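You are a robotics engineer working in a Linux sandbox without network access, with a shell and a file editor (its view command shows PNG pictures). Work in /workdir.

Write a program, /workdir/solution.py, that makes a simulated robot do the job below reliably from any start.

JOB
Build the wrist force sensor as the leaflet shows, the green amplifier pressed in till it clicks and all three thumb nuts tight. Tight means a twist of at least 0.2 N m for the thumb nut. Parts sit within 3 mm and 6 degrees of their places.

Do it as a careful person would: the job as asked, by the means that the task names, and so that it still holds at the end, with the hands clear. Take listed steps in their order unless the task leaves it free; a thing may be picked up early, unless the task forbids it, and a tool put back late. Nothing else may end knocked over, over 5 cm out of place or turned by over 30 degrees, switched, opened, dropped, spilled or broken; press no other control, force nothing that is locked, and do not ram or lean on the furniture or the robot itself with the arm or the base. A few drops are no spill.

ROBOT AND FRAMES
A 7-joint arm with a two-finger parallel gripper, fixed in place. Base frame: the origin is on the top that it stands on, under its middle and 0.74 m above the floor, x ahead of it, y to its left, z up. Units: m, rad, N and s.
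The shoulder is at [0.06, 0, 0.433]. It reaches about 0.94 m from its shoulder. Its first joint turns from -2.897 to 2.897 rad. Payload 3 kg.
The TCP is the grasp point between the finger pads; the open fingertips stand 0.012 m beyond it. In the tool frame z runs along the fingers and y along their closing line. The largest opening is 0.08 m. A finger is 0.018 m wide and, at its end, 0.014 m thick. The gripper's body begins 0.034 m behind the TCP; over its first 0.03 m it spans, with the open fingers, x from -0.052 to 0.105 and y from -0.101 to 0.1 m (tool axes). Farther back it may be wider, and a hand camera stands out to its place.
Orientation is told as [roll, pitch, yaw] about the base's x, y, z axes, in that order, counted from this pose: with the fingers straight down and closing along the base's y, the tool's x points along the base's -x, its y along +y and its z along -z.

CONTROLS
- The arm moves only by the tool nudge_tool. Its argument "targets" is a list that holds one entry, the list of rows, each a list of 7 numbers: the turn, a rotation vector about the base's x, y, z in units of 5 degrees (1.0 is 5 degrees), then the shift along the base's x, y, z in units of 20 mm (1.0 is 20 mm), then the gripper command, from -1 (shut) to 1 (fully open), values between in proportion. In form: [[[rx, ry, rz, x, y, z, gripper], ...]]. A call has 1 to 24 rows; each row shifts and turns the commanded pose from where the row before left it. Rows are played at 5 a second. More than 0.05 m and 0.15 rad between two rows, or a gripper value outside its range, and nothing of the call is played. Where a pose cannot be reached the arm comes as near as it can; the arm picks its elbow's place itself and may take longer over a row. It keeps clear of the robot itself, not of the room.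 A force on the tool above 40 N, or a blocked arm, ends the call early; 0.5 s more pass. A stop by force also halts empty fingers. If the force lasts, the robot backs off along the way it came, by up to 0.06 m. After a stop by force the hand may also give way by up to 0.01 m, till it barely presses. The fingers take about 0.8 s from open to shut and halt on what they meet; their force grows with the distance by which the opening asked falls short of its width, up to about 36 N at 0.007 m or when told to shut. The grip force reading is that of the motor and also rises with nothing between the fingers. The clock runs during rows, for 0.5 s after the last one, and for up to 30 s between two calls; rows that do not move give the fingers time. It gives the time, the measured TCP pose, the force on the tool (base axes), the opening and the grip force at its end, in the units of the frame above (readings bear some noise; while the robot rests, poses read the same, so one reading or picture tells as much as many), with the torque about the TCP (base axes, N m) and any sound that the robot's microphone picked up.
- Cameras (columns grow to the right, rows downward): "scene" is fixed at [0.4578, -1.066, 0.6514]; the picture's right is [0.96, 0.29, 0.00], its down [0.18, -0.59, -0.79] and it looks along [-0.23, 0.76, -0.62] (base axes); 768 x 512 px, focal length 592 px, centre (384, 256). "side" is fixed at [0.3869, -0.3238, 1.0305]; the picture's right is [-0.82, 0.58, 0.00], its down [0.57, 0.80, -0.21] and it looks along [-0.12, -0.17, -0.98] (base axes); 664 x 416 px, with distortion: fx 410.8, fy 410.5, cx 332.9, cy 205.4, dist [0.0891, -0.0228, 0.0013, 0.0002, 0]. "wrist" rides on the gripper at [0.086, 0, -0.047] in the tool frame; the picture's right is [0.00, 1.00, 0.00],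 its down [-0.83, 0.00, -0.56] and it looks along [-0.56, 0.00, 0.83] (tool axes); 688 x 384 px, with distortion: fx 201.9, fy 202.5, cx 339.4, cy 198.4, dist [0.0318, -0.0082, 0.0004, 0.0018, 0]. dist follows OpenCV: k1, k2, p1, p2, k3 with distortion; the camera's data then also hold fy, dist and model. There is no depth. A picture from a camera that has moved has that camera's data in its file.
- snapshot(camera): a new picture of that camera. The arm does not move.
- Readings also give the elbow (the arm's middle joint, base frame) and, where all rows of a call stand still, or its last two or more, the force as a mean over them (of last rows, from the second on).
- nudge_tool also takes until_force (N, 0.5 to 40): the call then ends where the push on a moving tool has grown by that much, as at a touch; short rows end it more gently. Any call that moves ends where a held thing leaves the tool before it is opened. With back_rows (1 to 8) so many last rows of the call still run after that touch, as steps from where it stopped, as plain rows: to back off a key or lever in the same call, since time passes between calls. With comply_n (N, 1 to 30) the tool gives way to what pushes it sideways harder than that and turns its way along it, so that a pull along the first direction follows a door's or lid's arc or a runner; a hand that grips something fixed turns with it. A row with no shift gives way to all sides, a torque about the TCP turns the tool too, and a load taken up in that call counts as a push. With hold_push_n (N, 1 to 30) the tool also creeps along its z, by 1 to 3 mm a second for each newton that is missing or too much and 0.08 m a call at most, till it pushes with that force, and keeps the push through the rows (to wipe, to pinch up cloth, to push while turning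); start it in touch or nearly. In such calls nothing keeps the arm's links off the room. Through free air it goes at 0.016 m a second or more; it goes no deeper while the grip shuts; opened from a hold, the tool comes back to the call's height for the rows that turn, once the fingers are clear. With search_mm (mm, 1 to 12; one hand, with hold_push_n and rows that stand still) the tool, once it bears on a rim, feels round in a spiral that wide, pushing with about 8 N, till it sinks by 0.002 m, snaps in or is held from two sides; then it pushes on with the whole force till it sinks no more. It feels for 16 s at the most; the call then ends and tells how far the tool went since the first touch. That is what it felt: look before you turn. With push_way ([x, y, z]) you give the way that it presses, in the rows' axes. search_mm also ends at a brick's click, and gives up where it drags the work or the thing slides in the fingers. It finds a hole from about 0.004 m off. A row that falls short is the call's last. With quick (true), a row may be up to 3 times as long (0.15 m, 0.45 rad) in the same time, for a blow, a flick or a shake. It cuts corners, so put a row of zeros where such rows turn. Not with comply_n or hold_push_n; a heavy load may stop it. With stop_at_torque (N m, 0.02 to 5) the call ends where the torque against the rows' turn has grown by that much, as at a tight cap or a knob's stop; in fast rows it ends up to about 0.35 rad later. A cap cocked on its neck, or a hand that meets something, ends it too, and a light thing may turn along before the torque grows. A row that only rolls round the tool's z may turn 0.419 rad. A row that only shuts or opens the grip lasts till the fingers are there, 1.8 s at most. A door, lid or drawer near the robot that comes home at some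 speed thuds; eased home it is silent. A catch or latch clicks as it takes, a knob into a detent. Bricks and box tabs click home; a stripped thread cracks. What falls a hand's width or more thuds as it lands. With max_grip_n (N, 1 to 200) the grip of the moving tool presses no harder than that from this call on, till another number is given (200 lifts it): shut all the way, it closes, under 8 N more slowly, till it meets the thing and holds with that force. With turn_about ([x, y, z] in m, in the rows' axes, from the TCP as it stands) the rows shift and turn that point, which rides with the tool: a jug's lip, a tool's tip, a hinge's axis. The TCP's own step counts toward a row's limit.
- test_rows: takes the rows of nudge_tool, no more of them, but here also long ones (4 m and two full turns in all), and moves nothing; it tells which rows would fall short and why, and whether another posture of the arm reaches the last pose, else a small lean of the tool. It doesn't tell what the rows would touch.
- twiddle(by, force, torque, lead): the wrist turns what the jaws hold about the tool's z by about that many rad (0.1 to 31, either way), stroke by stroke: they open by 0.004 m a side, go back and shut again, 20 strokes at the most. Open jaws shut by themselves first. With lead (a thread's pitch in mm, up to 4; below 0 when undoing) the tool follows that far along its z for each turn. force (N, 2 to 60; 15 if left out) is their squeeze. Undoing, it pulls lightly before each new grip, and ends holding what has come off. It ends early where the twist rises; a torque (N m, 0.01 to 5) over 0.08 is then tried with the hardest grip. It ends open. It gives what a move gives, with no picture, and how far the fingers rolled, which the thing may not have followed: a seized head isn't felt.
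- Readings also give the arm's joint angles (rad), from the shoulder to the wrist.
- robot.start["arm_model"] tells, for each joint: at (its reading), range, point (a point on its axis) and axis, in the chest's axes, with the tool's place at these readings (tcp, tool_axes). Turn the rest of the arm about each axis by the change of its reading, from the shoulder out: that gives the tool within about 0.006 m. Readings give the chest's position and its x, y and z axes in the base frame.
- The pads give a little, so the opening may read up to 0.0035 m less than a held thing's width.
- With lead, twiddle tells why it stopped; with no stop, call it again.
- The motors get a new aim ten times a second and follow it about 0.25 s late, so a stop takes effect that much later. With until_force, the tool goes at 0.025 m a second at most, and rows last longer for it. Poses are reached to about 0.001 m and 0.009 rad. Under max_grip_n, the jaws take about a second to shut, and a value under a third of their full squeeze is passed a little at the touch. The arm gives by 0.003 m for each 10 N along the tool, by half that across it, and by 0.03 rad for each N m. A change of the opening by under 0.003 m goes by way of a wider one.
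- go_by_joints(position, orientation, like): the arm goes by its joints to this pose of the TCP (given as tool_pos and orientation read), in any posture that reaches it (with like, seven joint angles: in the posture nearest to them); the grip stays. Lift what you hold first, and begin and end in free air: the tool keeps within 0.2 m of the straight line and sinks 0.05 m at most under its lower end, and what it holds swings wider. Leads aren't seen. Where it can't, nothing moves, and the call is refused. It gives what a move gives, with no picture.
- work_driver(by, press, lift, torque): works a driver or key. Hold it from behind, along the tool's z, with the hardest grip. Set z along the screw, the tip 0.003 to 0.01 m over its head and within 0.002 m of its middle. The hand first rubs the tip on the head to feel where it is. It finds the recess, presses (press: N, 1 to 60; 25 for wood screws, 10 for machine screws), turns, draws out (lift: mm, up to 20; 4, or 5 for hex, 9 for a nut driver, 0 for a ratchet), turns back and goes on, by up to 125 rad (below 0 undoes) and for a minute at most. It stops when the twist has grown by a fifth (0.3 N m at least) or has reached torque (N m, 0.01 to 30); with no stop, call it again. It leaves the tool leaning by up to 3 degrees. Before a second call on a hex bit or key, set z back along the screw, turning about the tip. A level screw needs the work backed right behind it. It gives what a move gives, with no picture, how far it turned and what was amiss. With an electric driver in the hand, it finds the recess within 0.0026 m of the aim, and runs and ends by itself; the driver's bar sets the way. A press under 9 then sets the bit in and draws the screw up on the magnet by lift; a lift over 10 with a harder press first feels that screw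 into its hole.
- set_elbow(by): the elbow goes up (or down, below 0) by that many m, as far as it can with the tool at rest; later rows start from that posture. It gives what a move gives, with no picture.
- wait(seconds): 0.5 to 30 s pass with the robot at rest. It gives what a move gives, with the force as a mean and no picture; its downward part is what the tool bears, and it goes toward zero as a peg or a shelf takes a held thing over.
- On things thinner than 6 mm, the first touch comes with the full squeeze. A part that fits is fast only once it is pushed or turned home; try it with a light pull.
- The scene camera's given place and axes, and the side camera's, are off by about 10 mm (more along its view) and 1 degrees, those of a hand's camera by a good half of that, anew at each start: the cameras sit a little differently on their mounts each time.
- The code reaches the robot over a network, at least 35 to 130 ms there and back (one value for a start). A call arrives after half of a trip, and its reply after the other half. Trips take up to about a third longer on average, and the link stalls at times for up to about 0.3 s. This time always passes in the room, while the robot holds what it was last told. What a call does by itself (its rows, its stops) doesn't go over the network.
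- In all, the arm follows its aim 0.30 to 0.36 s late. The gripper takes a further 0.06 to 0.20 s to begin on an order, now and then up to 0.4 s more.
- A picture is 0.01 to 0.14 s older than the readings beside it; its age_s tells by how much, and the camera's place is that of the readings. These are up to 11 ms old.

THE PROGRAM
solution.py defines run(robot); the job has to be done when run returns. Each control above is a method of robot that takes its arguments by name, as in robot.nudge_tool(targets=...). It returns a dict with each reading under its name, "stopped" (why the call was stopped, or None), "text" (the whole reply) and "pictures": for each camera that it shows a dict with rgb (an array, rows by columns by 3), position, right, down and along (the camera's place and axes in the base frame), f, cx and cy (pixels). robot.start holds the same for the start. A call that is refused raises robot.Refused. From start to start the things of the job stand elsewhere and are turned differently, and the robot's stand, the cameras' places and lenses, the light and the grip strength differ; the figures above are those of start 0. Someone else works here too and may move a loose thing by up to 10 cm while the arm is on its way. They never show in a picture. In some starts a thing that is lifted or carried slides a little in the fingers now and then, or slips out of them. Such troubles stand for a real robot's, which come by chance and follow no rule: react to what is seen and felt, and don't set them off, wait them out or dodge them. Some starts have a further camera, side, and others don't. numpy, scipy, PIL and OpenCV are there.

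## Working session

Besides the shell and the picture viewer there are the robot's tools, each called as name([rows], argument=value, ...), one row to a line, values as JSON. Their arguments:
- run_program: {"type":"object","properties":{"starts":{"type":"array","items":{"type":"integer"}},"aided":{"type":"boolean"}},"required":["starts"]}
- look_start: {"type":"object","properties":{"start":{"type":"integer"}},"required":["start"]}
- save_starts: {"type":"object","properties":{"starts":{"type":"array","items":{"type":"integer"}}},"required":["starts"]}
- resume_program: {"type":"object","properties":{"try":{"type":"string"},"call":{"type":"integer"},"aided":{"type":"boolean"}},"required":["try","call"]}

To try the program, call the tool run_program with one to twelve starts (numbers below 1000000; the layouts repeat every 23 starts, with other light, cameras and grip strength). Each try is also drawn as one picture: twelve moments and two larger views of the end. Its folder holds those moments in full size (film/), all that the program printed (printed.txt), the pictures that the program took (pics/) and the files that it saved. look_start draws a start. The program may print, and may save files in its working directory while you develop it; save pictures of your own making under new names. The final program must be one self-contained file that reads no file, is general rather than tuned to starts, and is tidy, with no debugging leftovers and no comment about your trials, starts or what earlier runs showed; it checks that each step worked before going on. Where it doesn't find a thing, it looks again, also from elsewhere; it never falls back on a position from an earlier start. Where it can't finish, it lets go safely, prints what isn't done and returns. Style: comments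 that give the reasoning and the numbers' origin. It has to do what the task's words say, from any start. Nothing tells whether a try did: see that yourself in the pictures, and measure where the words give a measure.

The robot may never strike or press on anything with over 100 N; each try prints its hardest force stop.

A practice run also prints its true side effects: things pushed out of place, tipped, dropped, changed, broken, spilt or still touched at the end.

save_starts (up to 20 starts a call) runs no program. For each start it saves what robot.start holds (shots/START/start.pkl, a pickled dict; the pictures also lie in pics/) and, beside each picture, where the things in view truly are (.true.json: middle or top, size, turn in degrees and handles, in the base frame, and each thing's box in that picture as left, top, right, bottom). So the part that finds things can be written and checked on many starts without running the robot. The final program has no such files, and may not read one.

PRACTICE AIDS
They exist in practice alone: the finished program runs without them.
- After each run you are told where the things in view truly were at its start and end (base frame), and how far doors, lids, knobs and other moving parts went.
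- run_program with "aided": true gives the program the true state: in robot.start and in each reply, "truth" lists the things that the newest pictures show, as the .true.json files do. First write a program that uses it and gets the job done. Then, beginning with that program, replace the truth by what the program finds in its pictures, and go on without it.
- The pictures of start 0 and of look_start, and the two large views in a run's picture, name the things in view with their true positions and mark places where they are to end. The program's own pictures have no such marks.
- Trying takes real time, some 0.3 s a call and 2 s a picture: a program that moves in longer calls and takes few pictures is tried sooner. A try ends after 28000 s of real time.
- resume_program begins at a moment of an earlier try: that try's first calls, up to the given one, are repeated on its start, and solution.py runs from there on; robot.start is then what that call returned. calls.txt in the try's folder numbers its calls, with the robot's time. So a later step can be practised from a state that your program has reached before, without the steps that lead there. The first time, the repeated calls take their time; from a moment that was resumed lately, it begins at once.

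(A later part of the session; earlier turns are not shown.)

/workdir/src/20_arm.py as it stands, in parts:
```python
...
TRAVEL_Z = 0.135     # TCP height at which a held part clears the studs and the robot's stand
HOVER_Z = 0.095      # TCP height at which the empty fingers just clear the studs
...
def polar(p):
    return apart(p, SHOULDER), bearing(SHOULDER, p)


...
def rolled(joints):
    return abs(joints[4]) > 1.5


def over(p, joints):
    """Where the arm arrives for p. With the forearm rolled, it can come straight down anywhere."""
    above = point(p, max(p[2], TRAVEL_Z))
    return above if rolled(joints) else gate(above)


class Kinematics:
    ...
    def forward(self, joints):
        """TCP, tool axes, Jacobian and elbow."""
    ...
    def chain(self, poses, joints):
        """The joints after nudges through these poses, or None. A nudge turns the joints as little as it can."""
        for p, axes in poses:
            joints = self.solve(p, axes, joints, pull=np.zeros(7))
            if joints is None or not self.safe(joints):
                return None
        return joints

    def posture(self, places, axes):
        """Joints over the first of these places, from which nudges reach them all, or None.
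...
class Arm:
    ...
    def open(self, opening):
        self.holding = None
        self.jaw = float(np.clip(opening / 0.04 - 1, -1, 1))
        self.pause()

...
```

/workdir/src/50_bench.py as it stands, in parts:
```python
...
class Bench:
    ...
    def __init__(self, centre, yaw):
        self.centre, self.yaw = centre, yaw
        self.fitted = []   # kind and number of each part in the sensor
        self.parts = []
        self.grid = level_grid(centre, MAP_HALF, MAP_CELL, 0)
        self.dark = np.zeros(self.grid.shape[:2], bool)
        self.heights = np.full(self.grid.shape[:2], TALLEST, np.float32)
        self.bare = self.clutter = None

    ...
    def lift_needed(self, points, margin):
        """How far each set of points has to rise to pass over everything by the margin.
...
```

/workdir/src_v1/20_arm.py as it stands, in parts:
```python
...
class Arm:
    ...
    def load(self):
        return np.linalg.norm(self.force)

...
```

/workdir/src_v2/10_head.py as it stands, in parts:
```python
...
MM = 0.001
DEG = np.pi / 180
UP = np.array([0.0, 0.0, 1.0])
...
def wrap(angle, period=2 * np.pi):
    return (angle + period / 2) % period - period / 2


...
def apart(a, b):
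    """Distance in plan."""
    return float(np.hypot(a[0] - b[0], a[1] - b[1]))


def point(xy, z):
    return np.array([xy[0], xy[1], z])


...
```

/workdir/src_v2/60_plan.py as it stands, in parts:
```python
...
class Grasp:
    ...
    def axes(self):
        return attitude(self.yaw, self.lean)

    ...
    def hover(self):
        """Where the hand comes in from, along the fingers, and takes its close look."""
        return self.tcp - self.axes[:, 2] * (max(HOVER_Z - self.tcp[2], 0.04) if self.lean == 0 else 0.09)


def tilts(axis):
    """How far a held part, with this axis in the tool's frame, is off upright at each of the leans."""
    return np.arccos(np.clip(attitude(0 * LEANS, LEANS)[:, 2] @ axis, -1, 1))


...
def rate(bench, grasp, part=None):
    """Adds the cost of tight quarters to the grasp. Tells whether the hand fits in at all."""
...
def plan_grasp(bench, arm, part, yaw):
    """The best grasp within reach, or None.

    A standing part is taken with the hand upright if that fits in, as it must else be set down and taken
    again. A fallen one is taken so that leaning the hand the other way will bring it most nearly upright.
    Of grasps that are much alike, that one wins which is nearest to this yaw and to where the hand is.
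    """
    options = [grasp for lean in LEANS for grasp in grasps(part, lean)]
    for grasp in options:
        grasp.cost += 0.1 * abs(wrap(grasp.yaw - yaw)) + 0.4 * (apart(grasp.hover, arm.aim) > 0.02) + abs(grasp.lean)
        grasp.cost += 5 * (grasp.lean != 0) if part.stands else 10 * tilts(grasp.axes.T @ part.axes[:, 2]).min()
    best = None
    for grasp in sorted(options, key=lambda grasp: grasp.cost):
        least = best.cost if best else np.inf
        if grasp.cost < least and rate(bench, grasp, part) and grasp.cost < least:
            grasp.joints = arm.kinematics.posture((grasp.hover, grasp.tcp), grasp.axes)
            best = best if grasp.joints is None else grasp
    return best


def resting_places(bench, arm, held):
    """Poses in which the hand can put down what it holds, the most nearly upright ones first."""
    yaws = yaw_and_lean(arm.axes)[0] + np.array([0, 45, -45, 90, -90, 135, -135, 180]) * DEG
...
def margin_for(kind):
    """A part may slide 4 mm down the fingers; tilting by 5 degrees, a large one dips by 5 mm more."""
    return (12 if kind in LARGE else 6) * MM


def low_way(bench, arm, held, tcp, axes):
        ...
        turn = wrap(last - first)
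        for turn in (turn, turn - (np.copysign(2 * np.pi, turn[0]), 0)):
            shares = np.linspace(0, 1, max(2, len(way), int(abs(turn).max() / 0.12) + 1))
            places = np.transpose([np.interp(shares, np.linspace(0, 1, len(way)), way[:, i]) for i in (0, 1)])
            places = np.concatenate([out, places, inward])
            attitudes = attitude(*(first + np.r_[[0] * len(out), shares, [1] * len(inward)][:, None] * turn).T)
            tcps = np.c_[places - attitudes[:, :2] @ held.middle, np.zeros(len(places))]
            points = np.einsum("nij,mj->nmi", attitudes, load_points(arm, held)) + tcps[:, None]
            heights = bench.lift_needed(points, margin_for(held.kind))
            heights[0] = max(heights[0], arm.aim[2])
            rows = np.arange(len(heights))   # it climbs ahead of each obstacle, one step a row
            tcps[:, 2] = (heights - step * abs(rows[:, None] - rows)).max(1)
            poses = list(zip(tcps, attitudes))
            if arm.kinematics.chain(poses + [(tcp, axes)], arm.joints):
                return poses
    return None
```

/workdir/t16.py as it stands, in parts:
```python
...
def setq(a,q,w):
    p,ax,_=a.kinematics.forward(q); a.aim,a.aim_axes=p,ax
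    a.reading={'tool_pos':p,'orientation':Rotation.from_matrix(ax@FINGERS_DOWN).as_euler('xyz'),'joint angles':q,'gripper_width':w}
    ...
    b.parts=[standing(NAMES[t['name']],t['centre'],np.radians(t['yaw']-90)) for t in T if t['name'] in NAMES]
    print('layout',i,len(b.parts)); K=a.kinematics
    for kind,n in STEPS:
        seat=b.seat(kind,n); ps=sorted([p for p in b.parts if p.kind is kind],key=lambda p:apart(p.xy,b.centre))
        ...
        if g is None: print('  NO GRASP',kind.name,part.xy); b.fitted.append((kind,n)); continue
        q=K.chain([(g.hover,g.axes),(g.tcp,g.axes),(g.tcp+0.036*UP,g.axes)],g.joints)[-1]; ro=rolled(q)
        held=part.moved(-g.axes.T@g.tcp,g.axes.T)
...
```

```bash
cd /workdir && python - <<'P'
import re
s=open('src/60_plan.py').read()
s=s.replace('''            heights = bench.lift_needed(points, margin_for(held.kind))
            heights[0] = max(heights[0], arm.aim[2])
            rows = np.arange(len(heights))   # it climbs ahead of each obstacle, one step a row
            tcps[:, 2] = (heights - step * abs(rows[:, None] - rows)).max(1)
            poses = list(zip(tcps, attitudes))
            if arm.kinematics.chain(poses + [(tcp, axes)], arm.joints):
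                return poses
''','''            heights = bench.lift_needed(points, margin_for(held.kind))
            # The arm lags by two rows and cuts corners, so it is to be up that long before and after each obstacle.
            rows = np.arange(len(heights))
            tcps[:, 2] = (heights - step * (abs(rows[:, None] - rows) - 2).clip(0)).max(1)
            tcps[:, 2] = np.maximum(tcps[:, 2], arm.aim[2] - step * rows)
            poses = list(zip(tcps, attitudes))
            if arm.kinematics.chain(poses + [(tcp, axes)], arm.joints) is not None:
                return poses
''')
s=s.replace('''        grasp.cost += 5 * (grasp.lean != 0) if part.stands else 10 * tilts(grasp.axes.T @ part.axes[:, 2]).min()
    best = None
    for grasp in sorted(options, key=lambda grasp: grasp.cost):
        least = best.cost if best else np.inf
        if grasp.cost < least and rate(bench, grasp, part) and grasp.cost < least:
            grasp.joints = arm.kinematics.posture((grasp.hover, grasp.tcp), grasp.axes)
            best = best if grasp.joints is None else grasp
    return best
''','''        grasp.cost += 5 * (grasp.lean != 0) if part.stands else 10 * tilts(grasp.axes.T @ part.axes[:, 2]).min()
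        grasp.cost += 20 * sum(map(grasp.is_like, bench.failed))
    best = None
    for grasp in sorted(options, key=lambda grasp: grasp.cost):
        least = best.cost if best else np.inf
        if grasp.cost < least and rate(bench, grasp, part) and grasp.cost < least:
            grasp.joints = arm.kinematics.posture((grasp.hover, grasp.tcp), grasp.axes)
            if grasp.joints is not None and grasp.cost + rolled(grasp.joints) < least:
                grasp.cost += rolled(grasp.joints)
                best = grasp
    return best
''')
s=s.replace('''        return self.tcp - self.axes[:, 2] * (max(HOVER_Z - self.tcp[2], 0.04) if self.lean == 0 else 0.09)
''','''        return self.tcp - self.axes[:, 2] * (max(HOVER_Z - self.tcp[2], 0.04) if self.lean == 0 else 0.09)

    def is_like(self, other):
        return apart(self.tcp, other.tcp) < 8 * MM and abs(wrap(self.yaw - other.yaw)) < 20 * DEG
''')
open('src/60_plan.py','w').write(s)
s=open('src/50_bench.py').read()
s=s.replace('''        self.parts = []
''','''        self.parts = []
        self.failed = []   # grasps that have not worked
''')
open('src/50_bench.py','w').write(s)
s=open('t16.py').read()
s=s.replace("p,ax,_=a.kinematics.forward(q)","p,ax,*_=a.kinematics.forward(q)")
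s=s.replace("q=K.chain([(g.hover,g.axes),(g.tcp,g.axes),(g.tcp+0.036*UP,g.axes)],g.joints)[-1]; ro=rolled(q)","ro=rolled(g.joints); q=K.chain([(over(g.hover,g.joints),g.axes),(g.hover,g.axes),(g.tcp,g.axes),(point(g.tcp,TRAVEL_Z) if ro else g.tcp+0.036*UP,g.axes)],g.joints)\n        if q is None: print('  NO LIFT',kind.name); b.fitted.append((kind,n)); continue")
s=s.replace("K=a.kinematics\n","K=a.kinematics; K.open_side=polar(b.centre)[1]\n")
open('t16.py','w').write(s)
P
(python t16.py 0 1 2 3 4 5 6 7 8 9 10 11 > /tmp/a.txt 2>&1 &  python t16.py 12 13 14 15 16 17 18 19 20 21 22 > /tmp/b.txt 2>&1; wait); cat /tmp/a.txt /tmp/b.txt | awk '/layout|NO|R cost|Error|File/ || ($5!=0) {print}' | cut -c1-170
```

```text
layout 0 15
   cell r 0.256 lean 0 R cost 1.4 t 1.2 0.1 0 19 [105, 69, 36, 36, 36, 36, 36, 36, 36, 36]
   cell r 0.232 lean 0 R cost 1.4 t 2.2 0.1 0 29 [105, 69, 36, 36, 36, 36, 36, 36, 36, 36, 36, 36, 36, 36, 36]
    nut r 0.192 lean -25   cost 5.9 t 0.2 1.5 0 13 [36, 36, 36, 36, 36, 36, 36]
layout 1 15
    cap r 0.281 lean 0 R cost 1.4 t 2.2 0.1 0 30 [120, 84, 48, 36, 36, 36, 36, 36, 36, 36, 36, 36, 36, 47, 47]
   bush r 0.241 lean 0 R cost 1.4 t 1.1 0.1 0 10 [119, 83, 48, 84, 84]
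   bush r 0.220 lean 0 R cost 1.5 t 1.7 0.6 1 35 [119, 83, 47, 36, 36, 36, 36, 36, 36, 36, 36, 36, 36, 36, 36, 66, 84, 84]
    nut r 0.227 lean -15   cost 5.7 t 0.9 0.7 0 14 [36, 45, 45, 45, 36, 36, 36]
    nut r 0.229 lean 0 R cost 1.6 t 0.9 0.1 0 28 [119, 83, 47, 40, 37, 40, 40, 40, 40, 36, 36, 52, 84, 84]
layout 2 15
   cell r 0.240 lean 0 R cost 1.4 t 2.1 0.1 0 22 [105, 69, 36, 36, 36, 36, 36, 36, 36, 36, 36]
    cap r 0.265 lean -25   cost 6.0 t 0.3 0.7 0 9 [36, 36, 36, 36, 36]
layout 3 15
   cell r 0.253 lean 0 R cost 1.4 t 1.5 0.1 0 20 [105, 69, 36, 36, 36, 36, 36, 36, 36, 36]
    cap r 0.284 lean 0 R cost 1.4 t 1.3 0.0 0 10 [120, 84, 48, 47, 47]
    cap r 0.271 lean 0 R cost 1.4 t 1.5 0.1 0 37 [120, 84, 48, 36, 36, 36, 36, 36, 36, 36, 36, 36, 36, 36, 36, 36, 36, 47, 47]
   bush r 0.202 lean 40   cost 6.3 t 0.7 0.9 1 15 [36, 36, 36, 36, 39, 49, 49, 36]
layout 4 15
   late r 0.239 lean 0 R cost 1.4 t 1.0 0.1 0 21 [113, 77, 58, 42, 42, 58, 72, 90, 90, 90, 90]
    nut r 0.497 lean 15   cost 5.7 t 0.9 0.3 0 7 [36, 36, 36, 36]
layout 5 15
   cell r 0.268 lean 0 R cost 1.4 t 1.1 0.0 0 15 [105, 69, 36, 36, 36, 36, 36, 36]
   cell r 0.232 lean 0 R cost 1.4 t 2.5 0.1 0 37 [105, 69, 36, 36, 36, 36, 36, 36, 36, 36, 36, 36, 36, 36, 36, 36, 36, 36, 36]
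   bush r 0.254 lean 0 R cost 1.4 t 1.8 0.1 0 16 [119, 83, 47, 36, 36, 48, 84, 84]
    nut r 0.273 lean 0 R cost 1.5 t 1.4 0.1 0 27 [119, 83, 47, 40, 52, 52, 52, 40, 37, 37, 37, 70, 84, 84]
layout 6 15
   cell r 0.226 lean 40   cost 6.4 t 0.6 0.4 0 19 [36, 36, 36, 36, 36, 36, 36, 36, 36, 36]
    nut r 0.265 lean 0 R cost 1.5 t 0.8 0.1 0 27 [119, 83, 59, 37, 36, 36, 36, 36, 36, 36, 36, 70, 84, 84]
layout 7 15
   cell r 0.267 lean 0 R cost 1.4 t 1.7 0.1 0 25 [105, 69, 36, 36, 36, 36, 36, 36, 36, 36, 36, 36, 36]
    cap r 0.226 lean 0 R cost 1.6 t 0.8 0.1 0 22 [120, 84, 48, 36, 36, 36, 36, 36, 36, 47, 47]
   bush r 0.218 lean -25   cost 5.8 t 0.6 0.5 0 19 [36, 36, 45, 45, 45, 41, 41, 41, 41, 36]
layout 8 15
   cell r 0.261 lean 0 R cost 1.4 t 0.7 0.0 0 10 [105, 69, 36, 36, 36]
    cap r 0.254 lean 0 R cost 1.4 t 2.1 0.1 0 30 [120, 84, 48, 36, 36, 36, 36, 36, 36, 36, 36, 36, 36, 47, 47]
   bush r 0.257 lean 0 R cost 1.4 t 0.8 0.1 0 15 [119, 83, 47, 36, 36, 66, 84, 84]
layout 9 15
   fier r 0.276 lean 0 R cost 1.4 t 0.3 0.0 0 12 [114, 78, 42, 36, 36, 36]
   late r 0.247 lean 0 R cost 1.5 t 1.2 0.1 0 15 [113, 77, 58, 72, 90, 90, 90, 90]
layout 10 15
   cell r 0.190 lean -25   cost 6.1 t 0.5 0.5 0 16 [36, 36, 36, 36, 36, 36, 36, 36]
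   bush r 0.246 lean 0 R cost 1.4 t 0.9 0.0 0 7 [119, 83, 84, 84]
   bush r 0.252 lean 0 R cost 1.5 t 1.5 0.1 0 25 [119, 83, 47, 36, 36, 36, 36, 36, 36, 36, 66, 84, 84]
    nut r 0.267 lean 0 R cost 1.4 t 1.5 0.1 0 34 [119, 83, 47, 36, 36, 36, 36, 36, 40, 40, 40, 40, 37, 37, 52, 84, 84]
layout 11 15
   cell r 0.238 lean 0 R cost 1.4 t 1.2 0.1 0 21 [105, 69, 36, 36, 36, 36, 36, 36, 36, 36, 36]
    cap r 0.282 lean 0 R cost 1.4 t 1.3 0.1 0 16 [120, 84, 48, 36, 36, 36, 47, 47]
    cap r 0.197 lean -25   cost 6.1 t 0.5 0.6 0 26 [36, 36, 36, 36, 36, 38, 38, 38, 46, 46, 42, 42, 36]
   bush r 0.239 lean 0 R cost 1.4 t 0.7 0.0 0 8 [119, 83, 84, 84]
   bush r 0.268 lean 0 R cost 1.4 t 1.6 0.1 0 35 [119, 83, 47, 36, 36, 36, 36, 36, 36, 36, 36, 36, 36, 36, 36, 66, 84, 84]
layout 12 15
    cap r 0.206 lean 40   cost 6.2 t 0.9 0.4 0 14 [36, 36, 36, 36, 36, 36, 36]
   bush r 0.261 lean 0 R cost 1.4 t 1.1 0.0 0 10 [119, 83, 48, 84, 84]
   bush r 0.278 lean 0 R cost 1.4 t 1.6 0.1 0 38 [119, 83, 47, 36, 36, 36, 36, 36, 36, 36, 36, 36, 36, 36, 36, 36, 48, 84, 84]
layout 13 15
   cell r 0.271 lean 0 R cost 1.4 t 1.0 0.1 0 18 [105, 69, 36, 36, 36, 36, 36, 36, 36]
    cap r 0.271 lean 0 R cost 1.5 t 1.1 0.4 1 24 [120, 84, 48, 36, 36, 36, 36, 36, 36, 36, 47, 47]
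    cap r 0.248 lean 0 R cost 1.4 t 1.4 0.1 0 25 [120, 84, 48, 36, 36, 36, 36, 36, 36, 36, 36, 47, 47]
layout 14 15
   cell r 0.286 lean 0 R cost 1.4 t 1.6 0.0 0 8 [105, 69, 36, 36]
   cell r 0.214 lean 0 R cost 3.1 t 0.4 0.1 0 21 [105, 69, 36, 36, 36, 36, 36, 36, 36, 36, 36]
    cap r 0.215 lean -25   cost 5.9 t 1.1 0.5 0 11 [36, 36, 36, 36, 36, 36]
    cap r 0.167 lean 0 R cost 2.2 t 0.5 0.1 0 34 [120, 84, 48, 36, 36, 36, 36, 36, 36, 36, 36, 36, 36, 36, 36, 47, 47]
layout 15 15
    cap r 0.267 lean 0 R cost 1.4 t 1.1 0.0 0 17 [120, 84, 48, 36, 36, 36, 36, 47, 47]
    cap r 0.235 lean 15   cost 5.7 t 1.4 0.4 0 13 [36, 36, 36, 36, 36, 36, 36]
   bush r 0.279 lean 0 R cost 1.4 t 1.5 0.0 0 7 [119, 83, 84, 84]
    nut r 0.250 lean 0 R cost 1.4 t 2.9 0.2 0 39 [119, 83, 47, 36, 36, 36, 36, 36, 36, 36, 40, 40, 40, 40, 37, 37, 37, 70, 84, 84]
layout 16 15
   cell r 0.233 lean 0 R cost 1.4 t 0.9 0.1 0 20 [105, 69, 36, 36, 36, 36, 36, 36, 36, 36]
    cap r 0.254 lean 0 R cost 1.4 t 1.0 0.1 0 23 [120, 84, 48, 36, 36, 36, 36, 36, 36, 36, 47, 47]
   bush r 0.217 lean -25   cost 5.8 t 0.5 0.6 0 16 [36, 36, 36, 38, 41, 41, 41, 36]
   bush r 0.277 lean 0 R cost 1.4 t 1.5 0.1 0 43 [119, 83, 47, 36, 36, 36, 36, 36, 36, 36, 36, 36, 36, 36, 36, 36, 36, 36, 36, 66, 84, 84]
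    nut r 0.205 lean -25   cost 6.0 t 0.6 0.7 0 15 [36, 36, 36, 36, 47, 47, 36, 36]
layout 17 15
   fier r 0.246 lean 0 R cost 1.6 t 0.2 0.2 1 28 [114, 78, 42, 36, 36, 36, 36, 36, 36, 36, 36, 36, 36, 36]
    cap r 0.244 lean 0 R cost 1.4 t 2.3 0.1 0 28 [120, 84, 48, 36, 36, 36, 36, 36, 36, 36, 36, 36, 47, 47]
    nut r 0.283 lean 0 R cost 1.5 t 1.8 0.0 0 9 [119, 83, 70, 84, 84]
    nut r 0.237 lean 0 R cost 1.6 t 1.2 0.1 0 23 [119, 83, 47, 40, 40, 40, 40, 36, 36, 70, 84, 84]
layout 18 15
    cap r 0.246 lean 50   cost 7.9 t 1.1 0.6 0 23 [104, 104, 86, 50, 79, 79, 79, 56, 56, 56, 56, 56]
layout 19 15
    cap r 0.231 lean 50   cost 8.0 t 0.6 0.6 0 44 [121, 121, 103, 67, 36, 36, 36, 36, 36, 36, 36, 50, 79, 79, 79, 65, 65, 65, 56, 56, 56, 36]
   bush r 0.287 lean 0 R cost 1.4 t 0.7 0.1 0 24 [119, 83, 47, 36, 36, 36, 36, 36, 36, 48, 84, 84]
   bush r 0.198 lean -25   cost 5.9 t 1.1 0.5 0 15 [36, 36, 36, 41, 41, 41, 36, 36]
layout 20 15
    cap r 0.255 lean 0 R cost 1.4 t 2.5 0.1 0 39 [120, 84, 48, 36, 36, 36, 36, 36, 36, 36, 36, 36, 36, 36, 36, 36, 36, 36, 47, 47]
    nut r 0.264 lean 0 R cost 1.4 t 1.6 0.1 0 17 [119, 83, 47, 36, 36, 36, 70, 84, 84]
layout 21 15
   late r 0.209 lean -25   cost 6.1 t 0.3 1.7 5 NO WAY None
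    nut r 0.269 lean 0 R cost 1.4 t 1.0 0.1 0 25 [119, 83, 47, 36, 36, 36, 36, 36, 36, 36, 70, 84, 84]
layout 22 15
  NO GRASP amplifier [ 0.287 -0.443]
   cell r 0.231 lean 0 R cost 1.4 t 1.1 0.1 0 25 [105, 69, 36, 36, 36, 36, 36, 36, 36, 36, 36, 36, 36]
    cap r 0.267 lean 0 R cost 1.5 t 1.0 0.4 1 23 [120, 84, 48, 36, 36, 36, 36, 36, 36, 36, 47, 47]
   bush r 0.226 lean 0 R cost 1.5 t 2.7 0.7 1 40 [119, 83, 47, 36, 36, 36, 36, 36, 36, 36, 36, 36, 36, 36, 36, 36, 36, 48, 84, 84]
    nut r 0.259 lean 0 R cost 1.4 t 1.1 0.1 0 13 [119, 83, 47, 36, 70, 84, 84]
```

```bash
cd /workdir && python - <<'P'
import glob,json
for i in (22,21):
  out=[]
  for f in glob.glob(f'shots/{i}/pics/*.true.json'):
    T=json.load(open(f)); T=T['things'] if isinstance(T,dict) else T
    for t in T:
        k=(t['name'],tuple(t['centre']),t['yaw'])
        if k not in out: out.append(k)
  print(i,sorted(out))
P
ls shots/22/pics
```

```text
22 [('amplifier module', (0.287, -0.443, 0.008), -7.0), ('force sensor leaflet', (-0.146, -0.472, 0.133), 82.0), ('housing ring', (0.332, -0.561, 0.015), 82.0), ('load cap', (0.085, -0.29, 0.006), -16.0), ('load cap', (0.138, -0.255, 0.006), -23.0), ('load cap', (0.212, -0.268, 0.006), 142.0), ('load cell', (0.025, -0.411, 0.013), -151.0), ('load cell', (0.244, -0.139, 0.013), 155.0), ('load cell', (0.323, -0.261, 0.013), -114.0), ('preload bush', (0.28, -0.052, 0.008), 143.0), ('preload bush', (0.317, -0.345, 0.008), 178.0), ('preload bush', (0.34, -0.185, 0.008), 150.0), ('thumb nut', (0.014, -0.494, 0.008), -121.0), ('thumb nut', (0.029, -0.341, 0.008), 76.0), ('thumb nut', (0.221, -0.203, 0.008), -82.0), ('tool plate', (0.133, -0.563, 0.011), -132.0)]
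21 [('amplifier module', (0.755, -0.282, 0.008), -82.0), ('housing ring', (0.191, -0.368, 0.015), -3.0), ('load cap', (0.404, -0.449, 0.006), -42.0), ('load cap', (0.418, -0.383, 0.006), 161.0), ('load cap', (0.487, -0.167, 0.006), -30.0), ('load cell', (0.46, -0.43, 0.013), 37.0), ('load cell', (0.531, -0.298, 0.013), 76.0), ('load cell', (0.636, -0.38, 0.013), 39.0), ('preload bush', (0.36, -0.389, 0.008), 135.0), ('preload bush', (0.416, -0.105, 0.008), -133.0), ('preload bush', (0.487, -0.306, 0.008), -56.0), ('sensor flange', (0.355, -0.285, 0.039), 0.0), ('thumb nut', (0.273, -0.165, 0.008), -105.0), ('thumb nut', (0.497, -0.369, 0.008), 88.0), ('thumb nut', (0.584, -0.414, 0.008), 15.0), ('tool plate', (0.139, -0.193, 0.011), 26.0)]
000_scene.json
000_scene.png
000_scene.true.json
000_side.json
000_side.png
000_side.true.json
000_wrist.json
000_wrist.png
000_wrist.true.json
```

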